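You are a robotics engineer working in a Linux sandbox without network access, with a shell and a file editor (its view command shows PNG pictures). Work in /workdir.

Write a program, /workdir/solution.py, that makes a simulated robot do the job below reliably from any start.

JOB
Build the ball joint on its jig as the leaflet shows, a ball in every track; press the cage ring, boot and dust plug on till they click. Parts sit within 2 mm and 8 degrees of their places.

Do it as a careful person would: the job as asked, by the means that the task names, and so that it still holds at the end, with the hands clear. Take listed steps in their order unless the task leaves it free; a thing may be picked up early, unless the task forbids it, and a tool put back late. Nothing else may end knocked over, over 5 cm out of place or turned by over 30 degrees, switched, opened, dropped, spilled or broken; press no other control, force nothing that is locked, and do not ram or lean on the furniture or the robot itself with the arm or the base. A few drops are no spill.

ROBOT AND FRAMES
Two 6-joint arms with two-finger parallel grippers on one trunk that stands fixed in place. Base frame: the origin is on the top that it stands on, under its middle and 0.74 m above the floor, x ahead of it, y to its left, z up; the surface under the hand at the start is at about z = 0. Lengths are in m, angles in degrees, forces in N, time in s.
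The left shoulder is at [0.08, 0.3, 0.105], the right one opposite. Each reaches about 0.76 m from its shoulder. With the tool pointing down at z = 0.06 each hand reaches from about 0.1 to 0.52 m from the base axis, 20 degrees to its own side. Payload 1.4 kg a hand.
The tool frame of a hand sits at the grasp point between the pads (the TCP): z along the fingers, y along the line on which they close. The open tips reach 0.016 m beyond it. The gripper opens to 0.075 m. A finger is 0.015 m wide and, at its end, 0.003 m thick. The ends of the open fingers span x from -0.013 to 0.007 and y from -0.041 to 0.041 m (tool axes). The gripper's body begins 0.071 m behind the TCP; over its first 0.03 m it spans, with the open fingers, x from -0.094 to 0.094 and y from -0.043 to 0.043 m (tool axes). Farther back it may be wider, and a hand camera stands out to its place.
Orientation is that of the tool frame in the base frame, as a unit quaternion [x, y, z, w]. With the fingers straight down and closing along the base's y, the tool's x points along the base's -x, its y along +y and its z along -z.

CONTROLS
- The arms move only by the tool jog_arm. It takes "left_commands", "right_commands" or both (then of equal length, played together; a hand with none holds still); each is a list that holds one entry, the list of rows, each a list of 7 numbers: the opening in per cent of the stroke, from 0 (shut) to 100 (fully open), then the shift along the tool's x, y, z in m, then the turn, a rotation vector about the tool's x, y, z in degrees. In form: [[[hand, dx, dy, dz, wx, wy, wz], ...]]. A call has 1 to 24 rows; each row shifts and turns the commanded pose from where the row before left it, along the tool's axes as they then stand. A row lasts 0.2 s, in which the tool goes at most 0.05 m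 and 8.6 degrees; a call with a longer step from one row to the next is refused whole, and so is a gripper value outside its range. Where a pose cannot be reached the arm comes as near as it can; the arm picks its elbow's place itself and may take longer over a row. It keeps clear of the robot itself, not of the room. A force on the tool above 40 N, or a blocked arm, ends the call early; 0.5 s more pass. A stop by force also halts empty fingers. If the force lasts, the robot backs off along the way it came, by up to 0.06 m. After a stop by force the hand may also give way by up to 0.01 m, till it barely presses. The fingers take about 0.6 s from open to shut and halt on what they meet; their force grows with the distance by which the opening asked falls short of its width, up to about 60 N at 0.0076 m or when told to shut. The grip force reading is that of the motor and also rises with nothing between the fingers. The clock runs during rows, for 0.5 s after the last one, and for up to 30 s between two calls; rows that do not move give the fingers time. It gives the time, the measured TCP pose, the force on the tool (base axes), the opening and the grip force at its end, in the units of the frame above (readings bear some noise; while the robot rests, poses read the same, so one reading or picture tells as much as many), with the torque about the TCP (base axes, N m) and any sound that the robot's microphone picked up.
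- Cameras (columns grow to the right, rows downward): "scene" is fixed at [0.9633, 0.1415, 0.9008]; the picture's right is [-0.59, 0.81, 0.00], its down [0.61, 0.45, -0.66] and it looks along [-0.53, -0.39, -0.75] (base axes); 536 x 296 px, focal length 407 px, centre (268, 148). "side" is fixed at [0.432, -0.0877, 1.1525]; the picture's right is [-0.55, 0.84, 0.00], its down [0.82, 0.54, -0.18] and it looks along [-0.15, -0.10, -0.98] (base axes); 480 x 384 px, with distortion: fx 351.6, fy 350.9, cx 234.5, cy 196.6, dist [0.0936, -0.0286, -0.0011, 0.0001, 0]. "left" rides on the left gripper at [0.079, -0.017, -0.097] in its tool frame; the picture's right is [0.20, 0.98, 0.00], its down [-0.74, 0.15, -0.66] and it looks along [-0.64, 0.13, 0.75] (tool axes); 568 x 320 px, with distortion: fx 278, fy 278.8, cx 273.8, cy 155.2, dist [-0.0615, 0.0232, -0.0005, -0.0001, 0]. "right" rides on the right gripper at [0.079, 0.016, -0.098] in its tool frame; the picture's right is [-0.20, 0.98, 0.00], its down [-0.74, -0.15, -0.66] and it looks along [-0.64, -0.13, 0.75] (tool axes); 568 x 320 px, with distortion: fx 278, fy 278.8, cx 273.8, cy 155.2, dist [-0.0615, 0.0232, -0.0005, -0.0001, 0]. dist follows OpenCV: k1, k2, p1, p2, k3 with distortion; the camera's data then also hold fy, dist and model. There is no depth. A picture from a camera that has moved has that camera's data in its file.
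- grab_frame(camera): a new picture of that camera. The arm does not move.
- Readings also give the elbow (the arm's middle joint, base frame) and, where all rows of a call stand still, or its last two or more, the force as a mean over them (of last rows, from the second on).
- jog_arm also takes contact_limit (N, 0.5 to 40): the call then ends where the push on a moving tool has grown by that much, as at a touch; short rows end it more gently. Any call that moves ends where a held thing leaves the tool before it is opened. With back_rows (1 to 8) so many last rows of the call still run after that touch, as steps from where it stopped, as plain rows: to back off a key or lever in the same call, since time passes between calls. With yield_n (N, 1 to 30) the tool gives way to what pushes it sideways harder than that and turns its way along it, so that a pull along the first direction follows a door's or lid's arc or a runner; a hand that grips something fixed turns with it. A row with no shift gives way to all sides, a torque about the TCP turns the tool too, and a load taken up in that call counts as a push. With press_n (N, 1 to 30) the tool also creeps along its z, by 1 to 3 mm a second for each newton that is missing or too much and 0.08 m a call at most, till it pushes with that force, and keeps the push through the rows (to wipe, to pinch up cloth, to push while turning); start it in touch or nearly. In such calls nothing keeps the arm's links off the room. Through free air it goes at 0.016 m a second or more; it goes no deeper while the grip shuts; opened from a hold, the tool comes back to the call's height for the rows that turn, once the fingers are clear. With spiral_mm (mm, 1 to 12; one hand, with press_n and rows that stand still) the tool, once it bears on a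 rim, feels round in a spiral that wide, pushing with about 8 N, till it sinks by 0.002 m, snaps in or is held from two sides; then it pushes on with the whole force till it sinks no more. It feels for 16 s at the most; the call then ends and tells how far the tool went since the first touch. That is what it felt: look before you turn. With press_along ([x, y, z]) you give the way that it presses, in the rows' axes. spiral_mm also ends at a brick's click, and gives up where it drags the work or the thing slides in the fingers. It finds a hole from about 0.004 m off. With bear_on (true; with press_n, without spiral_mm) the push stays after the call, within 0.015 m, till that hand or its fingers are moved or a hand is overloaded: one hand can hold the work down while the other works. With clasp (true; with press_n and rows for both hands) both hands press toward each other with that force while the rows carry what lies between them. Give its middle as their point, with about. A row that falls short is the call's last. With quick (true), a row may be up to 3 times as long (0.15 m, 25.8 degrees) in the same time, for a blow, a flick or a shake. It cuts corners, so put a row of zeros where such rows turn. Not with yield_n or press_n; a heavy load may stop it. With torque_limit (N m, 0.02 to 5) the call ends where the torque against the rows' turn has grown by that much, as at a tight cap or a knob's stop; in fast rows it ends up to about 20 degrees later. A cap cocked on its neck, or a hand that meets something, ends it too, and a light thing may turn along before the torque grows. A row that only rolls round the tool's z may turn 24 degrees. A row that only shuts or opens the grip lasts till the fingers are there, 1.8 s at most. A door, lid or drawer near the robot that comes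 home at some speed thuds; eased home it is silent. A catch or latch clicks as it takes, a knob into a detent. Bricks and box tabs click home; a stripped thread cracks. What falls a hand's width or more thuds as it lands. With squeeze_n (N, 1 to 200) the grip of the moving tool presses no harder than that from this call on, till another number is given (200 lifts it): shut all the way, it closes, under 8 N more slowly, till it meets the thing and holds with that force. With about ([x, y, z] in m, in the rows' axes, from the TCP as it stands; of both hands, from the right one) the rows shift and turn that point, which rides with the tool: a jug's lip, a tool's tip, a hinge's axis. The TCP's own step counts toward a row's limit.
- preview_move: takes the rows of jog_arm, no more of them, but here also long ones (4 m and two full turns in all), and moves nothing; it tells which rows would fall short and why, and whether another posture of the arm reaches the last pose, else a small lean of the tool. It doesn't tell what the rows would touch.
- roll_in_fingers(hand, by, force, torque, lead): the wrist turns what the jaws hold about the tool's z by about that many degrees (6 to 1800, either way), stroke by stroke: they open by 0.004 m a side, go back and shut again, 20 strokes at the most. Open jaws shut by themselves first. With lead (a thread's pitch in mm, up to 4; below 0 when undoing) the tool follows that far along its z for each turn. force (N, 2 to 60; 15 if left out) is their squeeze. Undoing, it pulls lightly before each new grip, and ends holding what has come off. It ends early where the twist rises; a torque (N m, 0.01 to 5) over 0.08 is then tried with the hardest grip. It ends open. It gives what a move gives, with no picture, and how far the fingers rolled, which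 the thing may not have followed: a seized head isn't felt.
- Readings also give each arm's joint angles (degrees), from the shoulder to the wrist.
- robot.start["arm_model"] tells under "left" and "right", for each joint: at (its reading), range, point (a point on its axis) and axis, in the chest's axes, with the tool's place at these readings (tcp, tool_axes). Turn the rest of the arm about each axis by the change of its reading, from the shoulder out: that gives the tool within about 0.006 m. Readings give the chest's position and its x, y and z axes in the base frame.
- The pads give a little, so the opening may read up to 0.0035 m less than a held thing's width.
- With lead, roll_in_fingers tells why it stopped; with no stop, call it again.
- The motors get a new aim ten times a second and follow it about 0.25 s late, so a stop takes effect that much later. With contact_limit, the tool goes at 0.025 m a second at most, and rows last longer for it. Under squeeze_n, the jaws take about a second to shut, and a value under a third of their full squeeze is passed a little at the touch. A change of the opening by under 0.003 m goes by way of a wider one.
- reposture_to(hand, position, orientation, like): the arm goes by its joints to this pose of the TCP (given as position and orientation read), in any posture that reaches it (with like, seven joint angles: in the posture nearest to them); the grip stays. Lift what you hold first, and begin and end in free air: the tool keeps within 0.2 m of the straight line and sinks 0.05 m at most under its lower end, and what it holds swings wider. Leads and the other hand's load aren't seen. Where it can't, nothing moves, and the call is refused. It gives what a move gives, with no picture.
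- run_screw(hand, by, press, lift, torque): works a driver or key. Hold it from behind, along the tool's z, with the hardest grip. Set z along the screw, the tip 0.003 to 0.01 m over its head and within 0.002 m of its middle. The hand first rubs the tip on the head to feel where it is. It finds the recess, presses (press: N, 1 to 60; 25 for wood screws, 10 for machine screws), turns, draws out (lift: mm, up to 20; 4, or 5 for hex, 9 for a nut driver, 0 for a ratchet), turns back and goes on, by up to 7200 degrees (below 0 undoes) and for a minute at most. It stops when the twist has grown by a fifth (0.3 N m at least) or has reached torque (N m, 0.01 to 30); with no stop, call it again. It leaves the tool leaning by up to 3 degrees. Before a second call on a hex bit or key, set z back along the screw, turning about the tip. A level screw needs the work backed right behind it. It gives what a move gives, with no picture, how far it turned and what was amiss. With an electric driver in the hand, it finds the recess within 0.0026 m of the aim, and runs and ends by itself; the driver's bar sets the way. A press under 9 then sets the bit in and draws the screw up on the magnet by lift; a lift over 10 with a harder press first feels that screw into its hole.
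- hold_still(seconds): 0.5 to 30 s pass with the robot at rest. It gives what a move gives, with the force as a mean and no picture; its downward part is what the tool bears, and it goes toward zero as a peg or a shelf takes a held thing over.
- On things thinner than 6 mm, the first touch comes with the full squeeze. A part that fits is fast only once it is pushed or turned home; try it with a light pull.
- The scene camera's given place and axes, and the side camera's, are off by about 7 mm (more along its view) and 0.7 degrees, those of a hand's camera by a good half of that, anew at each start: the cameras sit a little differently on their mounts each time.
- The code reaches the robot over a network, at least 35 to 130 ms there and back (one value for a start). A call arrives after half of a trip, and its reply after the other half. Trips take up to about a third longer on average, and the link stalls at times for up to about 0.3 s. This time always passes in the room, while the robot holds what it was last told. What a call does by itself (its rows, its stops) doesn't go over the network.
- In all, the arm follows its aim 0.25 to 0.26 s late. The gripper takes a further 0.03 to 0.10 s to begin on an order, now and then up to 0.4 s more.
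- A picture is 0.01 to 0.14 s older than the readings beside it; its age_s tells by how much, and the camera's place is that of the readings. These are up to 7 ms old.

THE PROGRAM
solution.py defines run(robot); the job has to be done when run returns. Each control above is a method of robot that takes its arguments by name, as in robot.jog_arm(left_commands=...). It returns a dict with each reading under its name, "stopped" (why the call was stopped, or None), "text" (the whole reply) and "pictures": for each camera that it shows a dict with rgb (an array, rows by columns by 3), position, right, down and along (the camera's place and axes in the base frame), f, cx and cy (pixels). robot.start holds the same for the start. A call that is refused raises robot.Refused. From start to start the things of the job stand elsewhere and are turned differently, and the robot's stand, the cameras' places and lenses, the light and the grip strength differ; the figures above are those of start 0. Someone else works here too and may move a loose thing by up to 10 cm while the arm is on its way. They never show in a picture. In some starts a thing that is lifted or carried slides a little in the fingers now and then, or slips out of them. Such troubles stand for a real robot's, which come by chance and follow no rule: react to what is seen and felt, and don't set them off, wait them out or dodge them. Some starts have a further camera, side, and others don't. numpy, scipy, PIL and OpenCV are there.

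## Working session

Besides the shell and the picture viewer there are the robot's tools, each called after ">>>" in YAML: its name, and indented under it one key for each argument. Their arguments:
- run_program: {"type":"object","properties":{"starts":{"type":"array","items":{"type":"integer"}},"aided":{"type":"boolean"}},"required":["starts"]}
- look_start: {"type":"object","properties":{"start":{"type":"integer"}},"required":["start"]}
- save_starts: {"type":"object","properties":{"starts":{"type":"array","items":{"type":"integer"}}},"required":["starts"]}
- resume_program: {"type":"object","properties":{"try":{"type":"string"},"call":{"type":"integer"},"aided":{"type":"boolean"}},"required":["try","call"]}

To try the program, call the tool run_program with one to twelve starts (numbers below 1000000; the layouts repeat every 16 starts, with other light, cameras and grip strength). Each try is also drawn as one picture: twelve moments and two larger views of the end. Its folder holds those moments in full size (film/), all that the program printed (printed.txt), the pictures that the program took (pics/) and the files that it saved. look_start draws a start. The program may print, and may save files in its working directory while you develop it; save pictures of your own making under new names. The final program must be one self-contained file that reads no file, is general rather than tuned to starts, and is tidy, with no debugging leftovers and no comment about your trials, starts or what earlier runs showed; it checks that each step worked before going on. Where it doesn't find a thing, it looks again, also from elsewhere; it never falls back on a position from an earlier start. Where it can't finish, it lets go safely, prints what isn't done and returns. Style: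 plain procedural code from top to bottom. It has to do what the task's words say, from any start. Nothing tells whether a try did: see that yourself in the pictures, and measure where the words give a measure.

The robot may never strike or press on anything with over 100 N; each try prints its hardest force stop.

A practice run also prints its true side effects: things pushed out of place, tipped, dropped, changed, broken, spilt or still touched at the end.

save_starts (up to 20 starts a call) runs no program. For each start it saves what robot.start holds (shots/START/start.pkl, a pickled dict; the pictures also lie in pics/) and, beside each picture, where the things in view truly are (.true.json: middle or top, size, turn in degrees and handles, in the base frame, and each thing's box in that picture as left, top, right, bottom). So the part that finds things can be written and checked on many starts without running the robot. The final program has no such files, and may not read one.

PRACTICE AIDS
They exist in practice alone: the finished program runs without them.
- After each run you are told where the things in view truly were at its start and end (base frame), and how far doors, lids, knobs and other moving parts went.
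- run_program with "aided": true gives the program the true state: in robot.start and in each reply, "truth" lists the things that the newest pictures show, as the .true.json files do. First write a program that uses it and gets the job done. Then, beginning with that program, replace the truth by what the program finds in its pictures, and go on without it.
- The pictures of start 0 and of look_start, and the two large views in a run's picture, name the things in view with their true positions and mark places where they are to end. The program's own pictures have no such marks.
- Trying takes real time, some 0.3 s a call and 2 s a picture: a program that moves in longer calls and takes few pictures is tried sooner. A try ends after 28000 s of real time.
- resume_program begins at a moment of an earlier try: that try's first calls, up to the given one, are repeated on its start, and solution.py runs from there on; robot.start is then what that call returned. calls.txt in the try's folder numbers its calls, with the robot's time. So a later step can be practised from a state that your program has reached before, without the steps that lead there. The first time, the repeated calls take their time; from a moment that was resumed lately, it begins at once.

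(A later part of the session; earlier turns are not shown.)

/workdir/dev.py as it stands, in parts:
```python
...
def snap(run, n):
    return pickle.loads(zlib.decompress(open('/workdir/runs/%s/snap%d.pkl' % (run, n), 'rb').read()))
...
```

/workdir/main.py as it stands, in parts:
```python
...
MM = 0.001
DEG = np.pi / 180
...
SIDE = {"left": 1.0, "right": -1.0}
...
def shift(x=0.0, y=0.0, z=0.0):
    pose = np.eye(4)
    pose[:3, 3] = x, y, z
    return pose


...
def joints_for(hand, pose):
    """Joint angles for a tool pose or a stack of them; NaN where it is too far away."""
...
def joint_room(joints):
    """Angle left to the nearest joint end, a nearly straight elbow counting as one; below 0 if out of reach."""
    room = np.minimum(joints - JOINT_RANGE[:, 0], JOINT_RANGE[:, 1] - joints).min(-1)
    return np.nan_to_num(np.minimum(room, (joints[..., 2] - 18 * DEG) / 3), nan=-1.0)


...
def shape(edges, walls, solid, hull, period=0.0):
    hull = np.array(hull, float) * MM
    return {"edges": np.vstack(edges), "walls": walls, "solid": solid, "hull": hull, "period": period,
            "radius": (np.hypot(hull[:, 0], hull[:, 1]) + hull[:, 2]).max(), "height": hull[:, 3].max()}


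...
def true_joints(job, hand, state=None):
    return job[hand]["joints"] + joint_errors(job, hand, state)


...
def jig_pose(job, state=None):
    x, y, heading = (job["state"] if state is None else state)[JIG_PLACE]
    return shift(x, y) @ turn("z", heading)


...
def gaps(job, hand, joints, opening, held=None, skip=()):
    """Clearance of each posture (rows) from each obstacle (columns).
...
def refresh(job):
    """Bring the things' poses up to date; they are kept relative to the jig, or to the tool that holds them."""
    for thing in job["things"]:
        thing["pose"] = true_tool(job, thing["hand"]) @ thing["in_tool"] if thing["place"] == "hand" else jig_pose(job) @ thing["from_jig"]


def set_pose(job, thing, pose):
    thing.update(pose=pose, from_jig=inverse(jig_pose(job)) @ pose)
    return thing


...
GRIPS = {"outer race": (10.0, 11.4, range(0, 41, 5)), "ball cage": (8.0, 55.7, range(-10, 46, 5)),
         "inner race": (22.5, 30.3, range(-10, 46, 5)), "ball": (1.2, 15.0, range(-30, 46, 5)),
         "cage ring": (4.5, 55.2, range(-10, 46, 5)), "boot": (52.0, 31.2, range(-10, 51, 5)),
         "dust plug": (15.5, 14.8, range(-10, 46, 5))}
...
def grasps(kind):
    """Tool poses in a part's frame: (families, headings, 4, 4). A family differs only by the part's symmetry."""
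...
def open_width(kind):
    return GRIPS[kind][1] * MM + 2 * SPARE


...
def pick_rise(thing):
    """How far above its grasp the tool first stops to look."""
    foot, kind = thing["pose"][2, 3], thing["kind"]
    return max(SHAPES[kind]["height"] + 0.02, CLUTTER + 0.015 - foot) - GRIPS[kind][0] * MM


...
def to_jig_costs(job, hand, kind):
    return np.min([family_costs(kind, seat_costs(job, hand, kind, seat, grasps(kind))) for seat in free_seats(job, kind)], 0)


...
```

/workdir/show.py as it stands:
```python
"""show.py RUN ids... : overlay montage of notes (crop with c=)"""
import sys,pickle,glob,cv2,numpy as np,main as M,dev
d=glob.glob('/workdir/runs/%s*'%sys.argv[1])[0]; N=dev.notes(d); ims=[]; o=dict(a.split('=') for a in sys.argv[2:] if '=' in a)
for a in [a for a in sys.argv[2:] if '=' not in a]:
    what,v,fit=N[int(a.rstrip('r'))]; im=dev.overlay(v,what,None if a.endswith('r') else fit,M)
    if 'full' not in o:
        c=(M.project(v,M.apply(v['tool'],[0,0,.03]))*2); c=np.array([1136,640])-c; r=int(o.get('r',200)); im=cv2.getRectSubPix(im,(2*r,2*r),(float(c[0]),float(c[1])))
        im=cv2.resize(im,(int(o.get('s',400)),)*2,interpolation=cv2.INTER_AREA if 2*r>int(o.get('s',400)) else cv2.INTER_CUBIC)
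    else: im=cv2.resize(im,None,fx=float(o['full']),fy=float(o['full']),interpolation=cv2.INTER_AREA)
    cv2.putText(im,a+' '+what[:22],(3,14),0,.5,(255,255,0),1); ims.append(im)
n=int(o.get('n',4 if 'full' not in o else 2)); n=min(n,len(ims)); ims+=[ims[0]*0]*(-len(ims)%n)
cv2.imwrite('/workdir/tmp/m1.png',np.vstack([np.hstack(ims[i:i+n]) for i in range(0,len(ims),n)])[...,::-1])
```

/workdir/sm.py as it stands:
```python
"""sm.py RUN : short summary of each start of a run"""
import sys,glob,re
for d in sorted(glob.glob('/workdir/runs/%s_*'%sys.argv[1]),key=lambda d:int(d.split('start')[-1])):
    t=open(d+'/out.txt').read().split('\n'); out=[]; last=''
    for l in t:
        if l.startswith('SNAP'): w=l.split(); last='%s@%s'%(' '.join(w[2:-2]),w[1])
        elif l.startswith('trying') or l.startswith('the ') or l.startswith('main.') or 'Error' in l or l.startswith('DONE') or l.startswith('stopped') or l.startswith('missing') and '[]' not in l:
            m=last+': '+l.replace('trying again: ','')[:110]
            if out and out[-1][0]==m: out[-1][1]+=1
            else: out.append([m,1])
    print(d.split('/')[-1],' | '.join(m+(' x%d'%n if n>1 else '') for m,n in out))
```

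```bash
cd /workdir; python3 sm.py 025; grep -v observe runs/025_start110/out.txt | cut -c1-200 | sed -n 8,30p; grep observe runs/025_start110/out.txt | sed -n 9,16p | cut -c1-330
```

```text
025_start107 end@524: DONE
025_start110 : the ball is not where it was seen | outer race@98: the right arm fell short | inner race@189: the right arm was stopped (stopped in row 1 (right hand): the held thing left the tool; the commanded pose is  | inner race@189: the inner race is not in its place | ball@422: the ball is not where it was seen x3 | fail@644: main.Trouble: no ball was found within reach
025_start117 : missing ['ball cage'] | end@442: DONE
025_start118 end@533: DONE
025_start119 end@431: DONE
025_start120 ball@284: the right arm fell short | ball@369: the right arm was stopped (stopped in row 1 (right hand): the force on the tool passed its limit at 40 N (the  | ball@369: the ball is not between the fingers x2 | ball@369: the ball is not where it was seen x6 | fail@708: main.Trouble: no ball was found within reach
025_start121 end@432: DONE
025_start122 dust plug@477: the dust plug is not where it was seen | fail@673: main.Trouble: no dust plug was found within reach
54 #17 ball -0.7 0.64 0 [ 183.77 -220.19   10.61] y0.0 t0.0 TRUE c [ 191. -214.   18.] d [-7.23 -6.19  0.11] yaw -17.0 tilt 0
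trying again: the ball is not where it was seen
56 #19 jig 0.78 473 [ 214.24 -181.21    0.22] y-15.4 t0.2 
59 #20 jig 0.82 349 [ 212.7  -181.74    1.47] y-15.0 t0.3 
62 #22 jig 0.87 380 [ 213.86 -180.54   -0.54] y-15.3 t0.4 
78 #27 jig 0.74 425 [ 214.19 -182.6    -0.93] y-15.5 t0.4 
81 #28 jig 0.83 322 [ 212.9  -182.23    1.34] y-15.0 t0.3 
86 #30 jig 0.83 429 [ 211.19 -181.14   -0.04] y-15.2 t0.6 
missing []
SNAP 98 outer race clock 221
102 #35 outer race 0.60 383 [  -3.91 -152.02    1.54] y3.1 t0.8 TRUE c [   5. -149.   13.] d [-8.95 -3.19  1.54] yaw 3.0 tilt 0
104 #36 outer race 0.63 369 [  -3.08 -153.71    0.02] y3.0 t0.4 TRUE c [   5. -149.   13.] d [-8.12 -4.8   0.02] yaw 3.0 tilt 0
106 #37 outer race 0.69 345 [  -3.63 -154.53    0.27] y3.0 t0.4 TRUE c [   5. -149.   13.] d [-8.68 -5.61  0.27] yaw 3.0 tilt 0
trying again: the right arm fell short
116 #38 outer race 0.65 387 [  -3.95 -152.23    1.01] y3.0 t0.7 TRUE c [   5. -149.   13.] d [-8.81 -3.32  1.01] yaw 3.0 tilt 0
118 #39 outer race 0.63 368 [  -2.53 -153.3     0.65] y2.9 t0.7 TRUE c [   5. -149.   13.] d [-7.41 -4.39  0.65] yaw 3.0 tilt 0
120 #40 outer race 0.68 345 [  -1.78 -154.15    0.48] y3.0 t0.3 TRUE c [   5. -149.   13.] d [-6.72 -5.15  0.48] yaw 3.0 tilt 0
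122     shut on outer race 11.8 tips 9.3 
124 #41 held outer race 0.70 319 [   0.61 -153.88   15.13] y3.0 t0.3 TRUE c [   6. -149.   27.] d [-5.33 -4.85  1.13] yaw 3.0 tilt 0
130 #42 held outer race 0.71 330 [ 217.68 -182.77   57.9 ] y-15.1 t0.7 TRUE c [ 226. -177.   72.] d [-8.47 -5.74 -1.1 ] yaw -15.0 tilt 1
130 #43 jig 0.77 283 [ 213.38 -180.51   -0.95] y-15.2 t0.3 
137 #44 held outer race 0.77 330 [ 214.73 -180.95   28.37] y-15.2 t0.3 TRUE c [ 223. -174.   41.] d [-8.33 -6.99  0.37] yaw -15.0 tilt 0
137 #45 jig 0.79 271 [ 213.59 -181.      0.43] y-15.3 t0.1 
44 #15 observe b252,-282:0.50 b464,-292:0.50 b433,-351:0.50 b471,-239:0.50 b184,-220:0.50 ring292,-50:0.25 boot165,-359:0.29 b347,-549:0.32 b582,-375:0.03 plug344,-219:0.25 race-3,-153:0.26 cage96,37:0.20 race355,-123:0.35 
48 #16 observe b252,-282:0.50 b464,-292:0.50 b433,-351:0.50 b471,-239:0.50 b183,-220:0.50 ring292,-50:0.25 boot165,-359:0.29 b347,-549:0.32 b582,-375:0.03 plug344,-219:0.25 race-3,-153:0.26 cage96,37:0.20 race355,-123:0.35 b156,-200:0.01 
54 #18 observe b250,-283:0.50 b464,-292:0.50 b433,-351:0.50 b471,-239:0.50 ring292,-50:0.25 boot165,-359:0.29 b347,-549:0.32 b582,-375:0.03 plug344,-219:0.25 race-3,-153:0.26 cage96,37:0.20 race355,-123:0.35 b184,-218:0.01 
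59 #21 observe b250,-283:0.50 b464,-291:0.50 b433,-350:0.50 b471,-238:0.50 boot165,-359:0.29 b348,-549:0.32 b582,-374:0.03 plug344,-218:0.25 race-3,-152:0.26 cage96,37:0.20 race355,-122:0.35 b184,-218:0.08 ring292,-50:0.26 b164,-201:0.01 
62 #23 observe b250,-283:0.50 b464,-292:0.50 b433,-351:0.50 b471,-239:0.50 boot165,-359:0.29 b347,-549:0.32 b582,-375:0.03 plug344,-219:0.25 race-3,-152:0.26 cage96,37:0.20 race355,-123:0.35 b183,-218:0.20 ring292,-50:0.26 
68 #24 observe b251,-283:0.50 b461,-296:0.50 b430,-348:0.50 b468,-244:0.50 boot165,-359:0.29 b347,-549:0.32 plug344,-219:0.25 race-3,-152:0.26 cage96,37:0.20 race355,-123:0.35 b183,-218:0.14 ring292,-50:0.26 
72 #25 observe b251,-283:0.50 b461,-296:0.50 b430,-348:0.50 b468,-244:0.50 boot165,-359:0.29 b347,-549:0.32 plug344,-219:0.25 race-3,-152:0.26 cage96,37:0.20 race355,-123:0.35 b183,-218:0.14 ring292,-50:0.26 
77 #26 observe b251,-284:0.50 b462,-296:0.50 b430,-348:0.48 b465,-246:0.50 b344,-551:0.50 plug344,-219:0.25 race-3,-152:0.26 cage96,37:0.20 race355,-123:0.35 b183,-218:0.08 ring292,-50:0.26 boot164,-363:0.32 
```

```bash
cd /workdir && awk '/SNAP.*dust plug/{f=1} f' runs/025_start122/out.txt | cut -c1-260 | head -30; grep -n "plug" runs/025_start122/out.txt | head -12 | cut -c1-300
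```

```text
SNAP 477 dust plug clock 232
483 #163 dust plug 0.05 82 [230.01 330.77   2.58] y-0.9 t0.1 TRUE c [129. 280.  15.] d [101.    50.79   2.08] yaw -25.0 tilt 0
483 #164 observe b186,494:0.17 b270,513:0.02 b251,524:0.02 b218,558:0.01 
trying again: the dust plug is not where it was seen
488 #165 observe b186,494:0.17 b270,513:0.02 b251,524:0.02 b218,558:0.01 plug136,281:0.27 
496 #166 observe b186,494:0.17 b270,513:0.02 b251,524:0.02 b218,558:0.01 plug136,281:0.23 
500 #167 observe b186,494:0.17 b270,513:0.02 b251,524:0.02 b218,558:0.01 plug136,281:0.19 
504 #168 observe b186,494:0.17 b270,513:0.02 b251,524:0.02 b218,558:0.01 plug136,281:0.15 b242,67:0.15 b239,37:0.08 b92,-210:0.04 
508 #169 observe b186,494:0.17 b270,513:0.02 b251,524:0.02 b218,558:0.01 plug136,281:0.11 b242,67:0.15 
515 #170 observe b186,494:0.19 b242,67:0.15 plug134,281:0.31 
520 #171 observe b186,494:0.19 b242,67:0.15 plug134,281:0.27 
524 #172 observe b186,494:0.19 b242,67:0.15 plug134,282:0.27 b226,86:0.00 
528 #173 observe b186,494:0.19 b242,67:0.15 plug134,282:0.23 b226,86:0.00 b70,504:0.00 
532 #174 observe b186,494:0.19 b242,67:0.15 plug134,282:0.19 b226,86:0.00 b70,504:0.00 
536 #175 observe b186,494:0.19 b242,67:0.15 b226,86:0.00 b70,504:0.00 plug136,276:0.28 b220,-206:0.11 b314,-141:0.09 b235,-157:0.03 
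548 #176 observe b186,494:0.19 b242,67:0.15 b226,86:0.00 b70,504:0.00 b220,-206:0.20 b314,-141:0.09 b235,-157:0.05 plug140,283:0.27 
560 #177 observe b186,494:0.19 b242,67:0.13 b70,504:0.00 b220,-206:0.20 b314,-141:0.09 b235,-157:0.05 plug140,283:0.23 
565 #178 observe b186,494:0.19 b242,67:0.13 b70,504:0.00 b220,-206:0.20 b314,-141:0.09 b235,-157:0.05 plug140,283:0.19 b278,536:0.00 
569 #179 observe b186,494:0.19 b242,67:0.12 b70,504:0.00 b220,-206:0.20 b314,-141:0.09 b235,-157:0.05 plug140,283:0.15 b278,536:0.00 b234,45:0.04 b235,88:0.02 
573 #180 observe b186,494:0.19 b242,67:0.12 b70,504:0.00 b220,-206:0.10 b314,-141:0.07 plug140,283:0.11 b278,536:0.00 
577 #181 observe b186,494:0.19 b242,67:0.12 b70,504:0.00 plug140,283:0.07 b278,536:0.00 b409,-326:0.08 b274,-341:0.01 
581 #182 observe b186,494:0.19 b242,67:0.12 b70,504:0.00 plug140,283:0.03 b278,536:0.00 b409,-326:0.08 b274,-341:0.01 
585 #183 observe b186,494:0.19 b242,67:0.12 b70,504:0.00 b278,536:0.00 b409,-326:0.08 b274,-341:0.01 plug139,286:0.18 
594 #184 observe b186,494:0.19 b242,67:0.12 b278,536:0.00 b409,-326:0.08 b274,-341:0.01 plug132,282:0.30 
598 #185 observe b186,494:0.19 b242,67:0.12 b409,-326:0.08 b274,-341:0.01 plug132,282:0.26 
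602 #186 observe b186,494:0.19 b242,67:0.12 b409,-326:0.08 b274,-341:0.01 plug132,282:0.22 
606 #187 observe b186,494:0.09 b242,67:0.12 b409,-326:0.08 b274,-341:0.01 plug138,280:0.26 
612 #188 observe b186,494:0.09 b242,67:0.12 b409,-326:0.08 b274,-341:0.01 plug133,282:0.26 b207,506:0.13 
616 #189 observe b186,494:0.09 b242,67:0.12 b409,-326:0.08 b274,-341:0.01 b207,506:0.13 plug139,277:0.34 b234,47:0.03 
620 #190 observe b186,494:0.10 b242,67:0.12 b409,-326:0.08 b274,-341:0.01 b207,506:0.16 plug139,277:0.30 b234,47:0.03 
9:22 #8 observe race208,201:0.38 ring417,103:0.25 boot423,-152:0.27 b267,174:0.50 cage395,193:0.19 plug220,331:0.22 b301,180:0.25 b183,496:0.08 b266,516:0.02 
10:22 #9 observe race208,201:0.38 ring417,103:0.25 boot423,-152:0.27 b266,171:0.50 cage395,193:0.19 plug220,331:0.22 b300,176:0.50 b183,496:0.08 b266,516:0.02 b523,-240:0.25 b234,-250:0.25 b488,-268:0.24 b550,-194:0.01 
11:22 #10 observe race208,201:0.38 ring417,103:0.25 boot423,-152:0.27 b267,173:0.50 cage395,193:0.19 plug220,331:0.22 b303,180:0.50 b183,496:0.08 b266,516:0.02 b523,-240:0.25 b234,-250:0.25 b488,-268:0.24 b550,-194:0.01 b129,-44:0.11 b232,-116:0.08 b329,-174:0.06 
12:22 #11 observe race208,201:0.38 ring417,103:0.25 boot423,-152:0.27 b266,176:0.50 cage395,193:0.19 plug220,331:0.22 b303,183:0.50 b183,496:0.08 b266,516:0.02 b523,-240:0.25 b234,-250:0.25 b488,-268:0.24 b550,-194:0.01 b129,-44:0.11 b232,-116:0.08 b329,-174:0.06 b317,-126:0.06 
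13:26 #12 observe race208,201:0.38 ring417,103:0.25 boot423,-152:0.27 b264,174:0.50 plug220,331:0.22 b304,182:0.50 b183,496:0.08 b266,516:0.02 b523,-240:0.25 b234,-250:0.25 b488,-268:0.24 b550,-194:0.01 b129,-44:0.01 b232,-116:0.08 b329,-174:0.06 b317,-126:0.06 race125,72:0.12 cage392,192:0.21 b113,
154:278 #98 observe ring414,96:0.25 boot415,-159:0.27 plug221,328:0.22 b186,494:0.08 b270,512:0.02 b513,-248:0.25 b224,-253:0.25 b478,-276:0.24 b541,-203:0.01 b225,-119:0.08 b321,-178:0.06 b309,-130:0.06 b234,55:0.00 
155:278 #99 observe boot415,-159:0.27 plug221,328:0.22 b186,494:0.08 b270,512:0.02 b513,-248:0.25 b224,-251:0.50 b478,-276:0.24 b541,-203:0.01 b321,-178:0.06 b309,-130:0.06 b234,55:0.06 ring414,97:0.27 b235,88:0.02 
156:278 #100 observe boot415,-159:0.27 plug221,328:0.22 b186,494:0.08 b270,512:0.02 b511,-248:0.50 b224,-251:0.50 b473,-275:0.48 ring414,97:0.27 
157:278 #101 observe boot415,-159:0.27 plug221,328:0.22 b186,494:0.17 b270,512:0.02 b511,-248:0.50 b224,-251:0.50 b473,-275:0.48 ring414,97:0.27 b252,524:0.02 b219,558:0.01 
158:278 #102 observe boot415,-159:0.27 plug221,328:0.22 b186,494:0.17 b270,512:0.02 b511,-248:0.50 b224,-251:0.50 b473,-275:0.48 ring414,97:0.27 b252,524:0.02 b219,558:0.01 
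263:SNAP 477 dust plug clock 232
264:483 #163 dust plug 0.05 82 [230.01 330.77   2.58] y-0.9 t0.1 TRUE c [129. 280.  15.] d [101.    50.79   2.08] yaw -25.0 tilt 0
```

```bash
cd /workdir && python3 show.py 025_start122 165r 170r 175r 184r full=0.5 n=2; cat > t_dbg.py <<'E'
import dev,main as M,numpy as np,glob
from main import *
job=dev.snap('025_start122',673); refresh(job)
th=set_pose(job,{'kind':'dust plug','place':'bench','merit':.3},shift(.135,.281)); job['things']=[t for t in job['things'] if t['kind']!='dust plug']+[th]
print(jig_pose(job)[:3,3],[(h,true_joints(job,h)/DEG,len(job[h]['barred'])) for h in SIDE])
for hand in SIDE:
    P=(th['pose']@grasps('dust plug')); flat=P.reshape(-1,4,4); rise=pick_rise(th)
    J=joints_for(hand,np.array([shift(z=rise*p)@flat for p in (0,.3,1)])); room=joint_room(J).min(0)
    print(hand,'room',room.max()/DEG,(room>3*DEG).sum())
    for i in np.argsort(-room)[:12]:
        G=gaps(job,hand,J[:,i],open_width('dust plug'),skip=[th]).min(0)
        print(np.unravel_index(i,P.shape[:2]),'%.1f'%(room[i]/DEG),J[0,i]/DEG,(G[:10]/MM).round())
    print('onward',to_jig_costs(job,hand,'dust plug'))
E
python3 t_dbg.py
```

```text
[0.29 0.07 0.  ] [('left', array([ 17.  ,  -5.88, 122.58,  80.48,  81.31,  26.71]), 10), ('right', array([-46.15, -23.43, 108.59,  74.22, 101.08,  26.83]), 13)]
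left room 14.0563821652026 117
(np.int64(4), np.int64(17)) 14.1 [ 14.3  -48.59 153.07  65.52  89.88  -0.69] [ 16. -24. 445. 305. 518.  28. 236. -28. -38. 107.]
(np.int64(5), np.int64(17)) 14.0 [ 14.15 -56.03 154.47  66.56  89.78  -0.82] [ 16. -24. 446. 322. 538.  28. 235. -27. -39. 126.]
(np.int64(3), np.int64(17)) 13.9 [ 14.41 -41.36 151.51  64.85  89.95  -0.59] [ 20. -24. 446. 290. 506.  28. 238. -30. -40.  91.]
(np.int64(6), np.int64(17)) 13.8 [ 13.91 -63.67 155.71  67.96  89.63  -1.02] [ 14. -24. 448. 331. 554.  28. 233. -31. -42. 149.]
(np.int64(4), np.int64(18)) 13.8 [ 12.64 -48.57 153.05  65.76  92.18  12.46] [ 20. -24. 448. 306. 518.  28. 216. -13. -32. 104.]
(np.int64(4), np.int64(16)) 13.8 [ 15.96 -48.57 153.05  65.82  87.59 -13.83] [ 15. -24. 443. 308. 522.  28. 238. -30. -38. 112.]
(np.int64(3), np.int64(18)) 13.7 [ 10.73 -41.51 151.55  65.04  90.93  10.69] [ 24. -24. 450. 288. 502.  28. 218. -11. -29.  91.]
(np.int64(5), np.int64(18)) 13.7 [ 15.4  -55.74 154.4   66.85  93.94  14.89] [ 20. -24. 445. 319. 538.  28. 214. -13. -39. 115.]
(np.int64(3), np.int64(16)) 13.7 [ 18.09 -41.54 151.56  65.09  88.97 -11.87] [ 16. -24. 440. 288. 506.  28. 238. -36. -40.  90.]
(np.int64(5), np.int64(16)) 13.6 [ 12.91 -55.67 154.38  66.92  85.64 -16.54] [ 12. -24. 447. 319. 534.  28. 239. -26. -38. 138.]
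(np.int64(2), np.int64(17)) 13.6 [ 14.49 -34.35 149.83  64.51  90.    -0.51] [ 20. -24. 446. 271. 490.  28. 239. -31. -33.  81.]
(np.int64(2), np.int64(18)) 13.5 [  9.33 -34.6  149.93  64.66  90.     9.33] [ 24. -24. 452. 270. 486.  28. 220.  -9. -33.  79.]
onward [1.86 1.95 2.16 1.68 1.48 1.55 1.75 2.09 2.51 3.01 3.6  4.27]
right room 17.900876161681254 16
(np.int64(11), np.int64(0)) 17.9 [81.23 42.11 77.43 15.8  83.81 -6.23] [  7. -23. -57. 329. 580.  29. 117. 243. -14.  77.]
(np.int64(11), np.int64(23)) 17.9 [84.12 42.13 77.39 15.85 96.43  6.47] [  4. -23. -46. 345. 584.  29. 104. 243. -21. 111.]
(np.int64(11), np.int64(1)) 16.2 [ 78.5   44.39  72.87  20.91  71.61 -19.42] [ 13. -23. -42. 315. 558.  29. 128. 240.  -9.  32.]
(np.int64(11), np.int64(22)) 16.2 [ 86.84  44.46  72.73  21.07 108.62  19.69] [  2. -23. -36. 354. 592.  29.  90. 240. -23. 140.]
(np.int64(10), np.int64(0)) 14.4 [81.46 45.91 68.03 26.37 84.52 -6.56] [  8. -23. -61. 331. 580.  29. 114. 236. -20.  64.]
(np.int64(10), np.int64(23)) 14.3 [83.87 45.93 67.99 26.42 95.69  6.82] [  5. -23. -49. 345. 584.  29. 103. 235. -22.  99.]
(np.int64(10), np.int64(1)) 12.6 [ 79.17  48.25  63.39  31.3   73.74 -20.34] [ 13. -23. -46. 320. 562.  29. 118. 232. -15.  28.]
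(np.int64(10), np.int64(22)) 12.5 [ 86.16  48.33  63.24  31.44 106.46  20.62] [  3. -23. -40. 352. 588.  29.  91. 231. -25. 133.]
(np.int64(11), np.int64(2)) 12.4 [ 76.2   49.5   62.67  32.02  60.7  -34.14] [ 17. -23. -38. 296. 530.  29. 127. 231.  -3.  -7.]
(np.int64(11), np.int64(21)) 12.3 [ 89.12  49.63  62.4   32.3  119.49  34.44] [  1. -23. -56. 361. 600.  29.  75. 231. -34. 174.]
(np.int64(9), np.int64(0)) 9.7 [81.69 51.08 56.48 37.73 85.25 -6.82] [  9. -23. -46. 333. 580.  29. 104. 223. -23.  64.]
(np.int64(9), np.int64(23)) 9.7 [83.63 51.1  56.43 37.78 94.94  7.09] [  7. -23. -41. 347. 580.  29.  97. 225. -22.  96.]
onward [2.89  inf  inf  inf  inf 2.21 2.29 2.58 2.97 3.46 4.03 4.69]
```

View /workdir/tmp/m1.png

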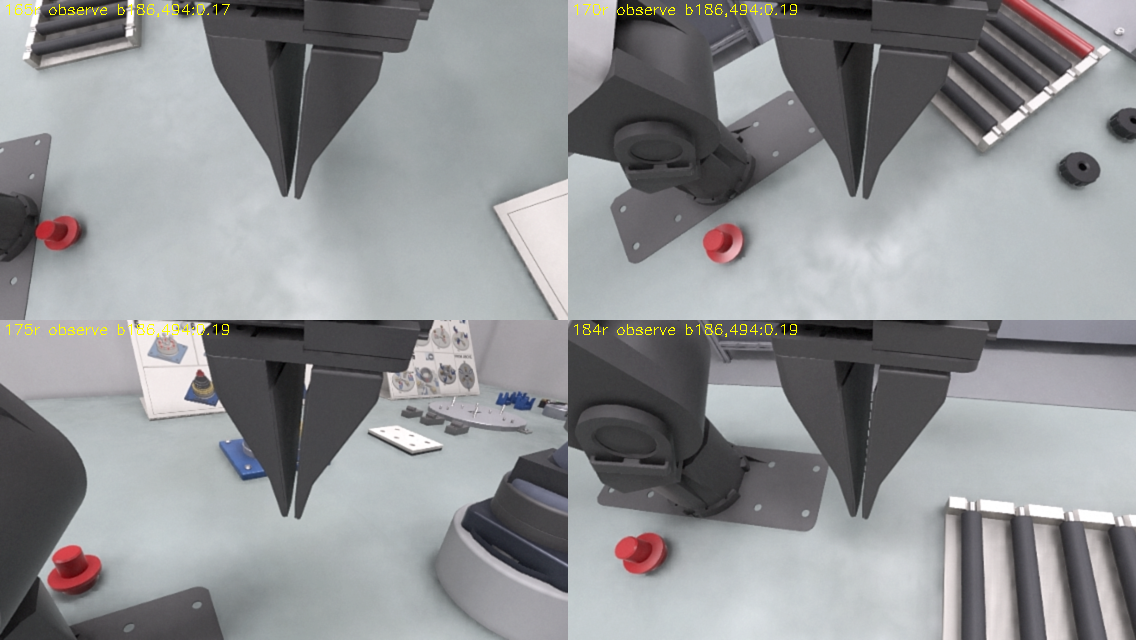

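```bash
cd /workdir && cat > t_dbg.py <<'E'
import dev,main as M,numpy as np,glob
from main import *
job=dev.snap('025_start122',673); refresh(job)
th=set_pose(job,{'kind':'dust plug','place':'bench','merit':.3},shift(.129,.280)); job['things']=[t for t in job['things'] if t['kind']!='dust plug']+[th]
GRIPS['dust plug']=(15.5,14.8,range(-45,51,5))
for hand in SIDE:
    job[hand]['barred']=job[hand]['barred'][:1]
    P=(th['pose']@grasps('dust plug')); flat=P.reshape(-1,4,4); rise=pick_rise(th)
    J=joints_for(hand,np.array([shift(z=rise*p)@flat for p in (0,.3,1)])); room=joint_room(J).min(0)
    ok=np.where(room>1*DEG)[0]
    G=np.array([gaps(job,hand,J[:,i],open_width('dust plug'),skip=[th]).min(0) for i in ok])
    for k in np.argsort(-G[:,5:9].min(1))[:10]:
        i=ok[k]; a,b=np.unravel_index(i,P.shape[:2])
        print(hand,'pitch',-45+5*a,'head',(90+15*b)%360,'%.1f'%(room[i]/DEG),J[0,i]/DEG,(G[k,:9]/MM).round())
E
python3 t_dbg.py; awk '/SNAP 369/{f=1} f' runs/025_start120/out.txt | cut -c1-220 | head -60
```

```text
left pitch -45 head 0 4.2 [  5.15  18.36 132.49  74.04  86.36   3.65] [ 17. -30. 454. 151. 386.  22. 248.   7.   7.]
left pitch -40 head 0 5.4 [  5.36  12.9  134.5   72.48  86.56   4.11] [ 17. -23. 451. 162. 394.  29. 247.   6.   7.]
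left pitch -35 head 15 6.9 [ -4.24   6.19 137.77  70.57  83.85   8.85] [ 13. -23. 453. 186. 410.  29. 249.   9.   4.]
left pitch -40 head 15 5.8 [ -4.75  11.85 135.79  71.91  83.43   7.89] [ 13. -23. 458. 184. 402.  29. 251.  12.   3.]
left pitch -30 head 15 7.9 [ -3.62   0.39 139.76  69.36  84.34   9.89] [ 13. -24. 448. 195. 422.  28. 244.   7.   3.]
left pitch -45 head 15 4.7 [ -5.16  17.38 133.84  73.36  83.06   6.99] [ 13. -30. 464. 175. 390.  22. 253.  13.   3.]
left pitch -45 head 345 4.0 [ 15.37  18.73 131.98  74.29  89.74   0.26] [ 13. -30. 441. 145. 390.  22. 243.   2.  11.]
left pitch -35 head 0 6.6 [  5.62   7.3  136.55  71.02  86.78   4.61] [ 17. -23. 449. 172. 406.  29. 246.   1.   7.]
left pitch -35 head 30 7.3 [-14.27   4.38 139.69  69.91  81.05  12.99] [ 13. -23. 453. 223. 426.  29. 251.  17.   1.]
left pitch -40 head 30 6.4 [-15.04  10.14 137.83  71.05  80.45  11.57] [ 13. -23. 462. 223. 418.  29. 254.  18.   1.]
right pitch 50 head 135 9.0 [ 73.93  54.94  53.76  41.34  47.9  -49.3 ] [ 13. -27. -59. 272. 506.  25. 126. 223.   7.]
right pitch 50 head 120 16.1 [ 75.84  45.84  72.1   21.52  57.75 -31.97] [  9. -27. -48. 302. 530.  25. 134. 240.   1.]
right pitch 45 head 135 4.4 [ 75.13  58.54  44.55  50.26  52.3  -50.62] [ 13. -23. -46. 272. 514.  29. 112. 211.  -1.]
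right pitch 50 head 105 19.6 [ 78.5   41.07  81.79  10.29  70.01 -17.77] [  9. -27. -52. 317. 558.  25. 129. 246.  -6.]
right pitch 45 head 120 12.9 [ 76.83  48.75  64.05  31.09  61.07 -33.56] [  9. -23. -39. 302. 538.  29. 125. 232.  -8.]
right pitch 50 head 90 21.1 [81.69 38.94 86.12  5.23 83.64 -5.36] [  2. -27. -46. 336. 588.  25. 112. 249. -13.]
right pitch 45 head 105 16.6 [ 79.15  43.84  73.87  20.31  72.04 -18.91] [  9. -23. -43. 323. 562.  29. 126. 240. -13.]
right pitch 40 head 120 8.9 [ 77.85  52.79  54.31  41.02  64.44 -34.74] [  9. -23. -49. 304. 546.  29. 114. 222. -16.]
right pitch 45 head 90 18.2 [81.9  41.67 78.2  15.42 84.28 -5.74] [  4. -23. -57. 337. 588.  29. 115. 243. -19.]
right pitch 40 head 105 13.0 [ 79.81  47.64  64.52  30.64  74.12 -19.81] [  9. -23. -47. 324. 566.  29. 117. 232. -20.]
SNAP 369 ball clock 219
373 #120 ball 3.2 1.00 0 [ 576.05 -232.05   -0.34] y0.0 t0.0 TRUE c [ 575. -237.    8.] d [ 1.05  4.95 -0.84] yaw 21.0 tilt 0
373     ball at [ 575.71 -232.03    0.  ] 
375 #121 ball 3.5 1.16 0 [ 575.39 -233.42   -0.24] y0.0 t0.0 TRUE c [ 575. -237.    8.] d [ 0.39  3.58 -0.74] yaw 21.0 tilt 0
375     ball at [ 574.52 -232.84    0.68] 
378     touch step 10.3 of 7.1 tips 6.8 
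379     touch step 7.4 of 7.1 tips -0.7 
380     touch step 0.7 of 7.1 tips -1.4 
381     touch step 0.4 of 7.1 tips -1.8 
384 #122 ball 5.6 1.31 0 [ 578.35 -233.63    0.02] y0.0 t0.0 TRUE c [ 575. -237.    8.] d [ 3.35  3.37 -0.48] yaw 21.0 tilt 0
384     ball at [ 578.76 -233.58   -1.52] 
389     shut on ball 13.7 tips 0.1 
391 #123 held ball 0.00 0 [ 577.59 -232.68    9.  ] y-0.2 t0.4 TRUE c [ 574. -236.   18.] d [ 3.63  3.34 -1.5 ] yaw 21.0 tilt 1
396 #124 held ball 0.00 0 [350.77  16.98  59.56] y0.6 t0.6 TRUE c [347.  15.  65.] d [3.85 1.99 2.06] yaw 7.0 tilt 11
396 #125 jig 0.62 615 [334.46 -14.38   0.88] y-29.6 t0.2 
408 #126 held ball 0.00 0 [345.9    7.19  56.63] y0.8 t1.2 TRUE c [342.   5.  64.] d [4.   2.31 0.13] yaw 7.0 tilt 11
408 #127 jig 0.63 664 [334.62 -13.81  -1.09] y-29.5 t0.0 
408  off [-3.57  0.57 57.67] 0.2 tilt 1.3 
415 #128 held ball 0.00 0 [345.8    6.57  56.35] y0.6 t0.3 TRUE c [342.   5.  65.] d [ 3.84  1.58 -1.15] yaw 7.0 tilt 10
415 #129 jig 0.62 655 [334.18 -14.71  -1.37] y-29.5 t0.1 
415  off [-3.35  0.45 57.71] 0.1 tilt 0.2 
422 #130 held ball 0.00 0 [346.06   7.08  57.02] y0.7 t1.0 TRUE c [343.   5.  64.] d [3.15 2.17 0.52] yaw 7.0 tilt 11
422 #131 jig 0.62 662 [334.41 -14.28  -0.61] y-29.5 t0.0 
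422  off [-3.13  0.44 57.59] 0.1 tilt 1.0 
429 #132 held ball 0.00 0 [345.43   6.72  52.54] y0.6 t0.7 TRUE c [343.   5.  64.] d [ 2.49  1.78 -3.96] yaw 7.0 tilt 10
429 #133 jig 0.61 655 [333.29 -15.23  -4.75] y-29.4 t0.5 
429  off [-2.87  0.4  57.36] -0.0 tilt 0.2 
trying again: the right arm was stopped (stopped in row 1 (right hand): the force on the tool passed its limit at 40 N (the readings are from after the stop); the commanded pose is now the measured one)
trying again: the ball is not between the fingers
trying again: the ball is not between the fingers
455 #134 ball -5.9 0.02 0 [258.26  48.79  -3.01] y0.0 t0.0 TRUE c [316.   7.  36.] d [-57.74  41.79 -31.51] yaw -17.0 tilt 17
455 #135 observe ring202,-126:0.29 b-119,-107:0.04 b-92,-109:0.02 b107,-325:0.02 b392,-167:0.05 boot552,99:0.21 plug236,-38:0.26 b372,113:0.10 b573,-95:0.02 
trying again: the ball is not where it was seen
460 #136 observe b-119,-107:0.04 b-92,-109:0.02 b392,-167:0.05 boot552,99:0.21 plug236,-38:0.26 b372,113:0.00 b573,-95:0.02 ring200,-127:0.30 
464 #137 observe b-119,-107:0.04 b-92,-109:0.02 b392,-167:0.05 boot552,99:0.21 plug236,-38:0.26 b372,113:0.00 b573,-95:0.02 ring200,-127:0.30 b342,-63:0.15 b315,-63:0.09 
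468 #138 observe b-119,-107:0.04 b-92,-109:0.02 b392,-167:0.05 boot552,99:0.21 b573,-95:0.02 ring200,-127:0.30 b342,-63:0.15 plug235,-36:0.28 b531,9:0.07 
473 #139 jig 0.72 938 [334.46  -3.66  -2.31] y-25.2 t1.8 
476 #140 jig 0.69 928 [336.66 -12.11  -2.03] y-28.9 t0.4 
479 #141 jig 0.67 874 [333.81 -18.34  -1.42] y-29.4 t0.2 
482 #142 jig 0.70 884 [332.7  -15.34   1.34] y-29.4 t0.3 
487 #143 jig 0.62 848 [337.68 -12.16  -2.18] y-29.3 t0.3 
487 #144 observe b-118,-105:0.04 b-91,-107:0.02 boot554,98:0.21 b574,-97:0.02 ring200,-127:0.30 b343,-63:0.15 plug236,-35:0.28 b532,8:0.07 b285,-58:0.00 
487 #145 observe b-118,-105:0.04 b-91,-107:0.02 boot554,98:0.21 b574,-97:0.02 ring200,-127:0.30 b343,-63:0.15 plug236,-35:0.28 b532,8:0.07 
487 #146 observe b-118,-105:0.04 b-91,-107:0.02 b574,-97:0.02 ring200,-127:0.30 b343,-63:0.15 plug236,-35:0.28 b532,8:0.07 boot551,99:0.34 b732,-47:0.10 b742,-30:0.05 b697,-29:0.01 
487 #147 observe b-118,-105:0.04 b-91,-107:0.02 b574,-97:0.02 ring200,-127:0.30 b343,-63:0.15 plug236,-35:0.28 boot551,99:0.34 b732,-47:0.10 b742,-30:0.05 b697,-29:0.01 
487 #148 observe b-118,-105:0.04 b-91,-107:0.02 b574,-97:0.02 ring200,-127:0.30 b343,-63:0.15 plug236,-35:0.28 boot551,99:0.34 b732,-47:0.10 b742,-30:0.05 b697,-29:0.01 
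493 #149 observe b-118,-105:0.04 b-91,-107:0.02 b574,-97:0.02 ring200,-127:0.30 b343,-63:0.15 plug236,-35:0.28 boot551,99:0.34 b732,-47:0.10 b742,-30:0.05 b697,-29:0.01 
501 #150 ball -6.1 0.35 0 [334.57 -75.74  -9.83] y0.0 t0.0 TRUE c [343. -41.  36.] d [ -8.43 -34.74 -38.33] yaw -24.0 tilt 31
501 #151 observe b-118,-105:0.04 b-91,-107:0.02 b574,-97:0.02 ring200,-127:0.30 plug236,-35:0.28 boot551,99:0.34 b732,-47:0.10 b742,-30:0.05 b697,-29:0.01 b531,3:0.01 
trying again: the ball is not where it was seen
506 #152 observe b-118,-105:0.04 b-91,-107:0.02 b574,-97:0.02 ring200,-127:0.30 plug236,-35:0.28 boot551,99:0.34 b732,-47:0.10 b742,-30:0.05 b697,-29:0.01 b531,3:0.01 
510 #153 observe b-118,-105:0.04 b-91,-107:0.02 b574,-97:0.02 ring200,-127:0.30 plug236,-35:0.28 boot551,99:0.34 b732,-47:0.10 b742,-30:0.05 b697,-29:0.01 b531,3:0.01 
514 #154 observe b-118,-105:0.04 b-91,-107:0.02 b574,-97:0.02 ring200,-127:0.30 plug236,-35:0.28 boot551,99:0.34 b732,-47:0.10 b742,-30:0.05 b697,-29:0.01 b531,3:0.05 
523 #155 observe b-118,-105:0.04 b-91,-107:0.02 b574,-97:0.02 ring200,-127:0.30 plug236,-35:0.28 boot551,99:0.34 b732,-47:0.10 b742,-30:0.05 b697,-29:0.01 b594,-41:0.01 b596,-8:0.01 
527 #156 observe b-118,-105:0.04 b574,-97:0.02 ring200,-127:0.30 plug236,-35:0.28 boot551,99:0.34 b732,-47:0.10 b742,-30:0.05 b697,-29:0.01 b594,-41:0.01 b596,-8:0.01 b-158,-58:0.08 b-144,-144:0.01 b-120,-42:0.01 b-101,-
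531 #157 observe b-118,-105:0.04 ring200,-127:0.30 plug236,-35:0.28 boot551,99:0.34 b732,-47:0.10 b742,-30:0.05 b697,-29:-0.01 b594,-41:0.04 b596,-8:0.03 b-158,-58:0.08 b-144,-144:0.01 b-120,-42:0.01 b-101,-80:0.01 b598,
535 #158 observe b-118,-105:0.04 ring200,-127:0.30 plug236,-35:0.28 boot551,99:0.34 b732,-47:0.10 b742,-30:0.05 b594,-41:0.04 b596,-8:0.03 b-158,-58:0.08 b-144,-144:0.01 b-120,-42:0.01 b-101,-80:0.01 b598,-68:0.04 b533,1
539 #159 observe b-118,-105:0.04 ring200,-127:0.30 plug236,-35:0.28 boot551,99:0.34 b732,-47:0.10 b742,-30:0.05 b594,-41:0.04 b596,-8:0.03 b-158,-58:0.08 b-144,-144:0.01 b-120,-42:0.01 b-101,-80:0.01 b598,-68:0.04 b533,1
548 #160 observe b-118,-105:0.04 ring200,-127:0.30 plug236,-35:0.28 boot551,99:0.34 b732,-47:0.06 b742,-30:0.05 b594,-41:0.04 b596,-8:0.03 b-158,-58:0.08 b-144,-144:0.01 b-120,-42:0.01 b-101,-80:0.01 b598,-68:0.04 b533,1
552 #161 observe b-118,-105:0.04 ring200,-127:0.30 plug236,-35:0.28 boot551,99:0.34 b732,-47:0.06 b742,-30:0.05 b594,-41:0.04 b596,-8:0.03 b-158,-58:0.08 b-144,-144:0.01 b-120,-42:0.01 b-101,-80:0.01 b598,-68:0.04 b533,1
```

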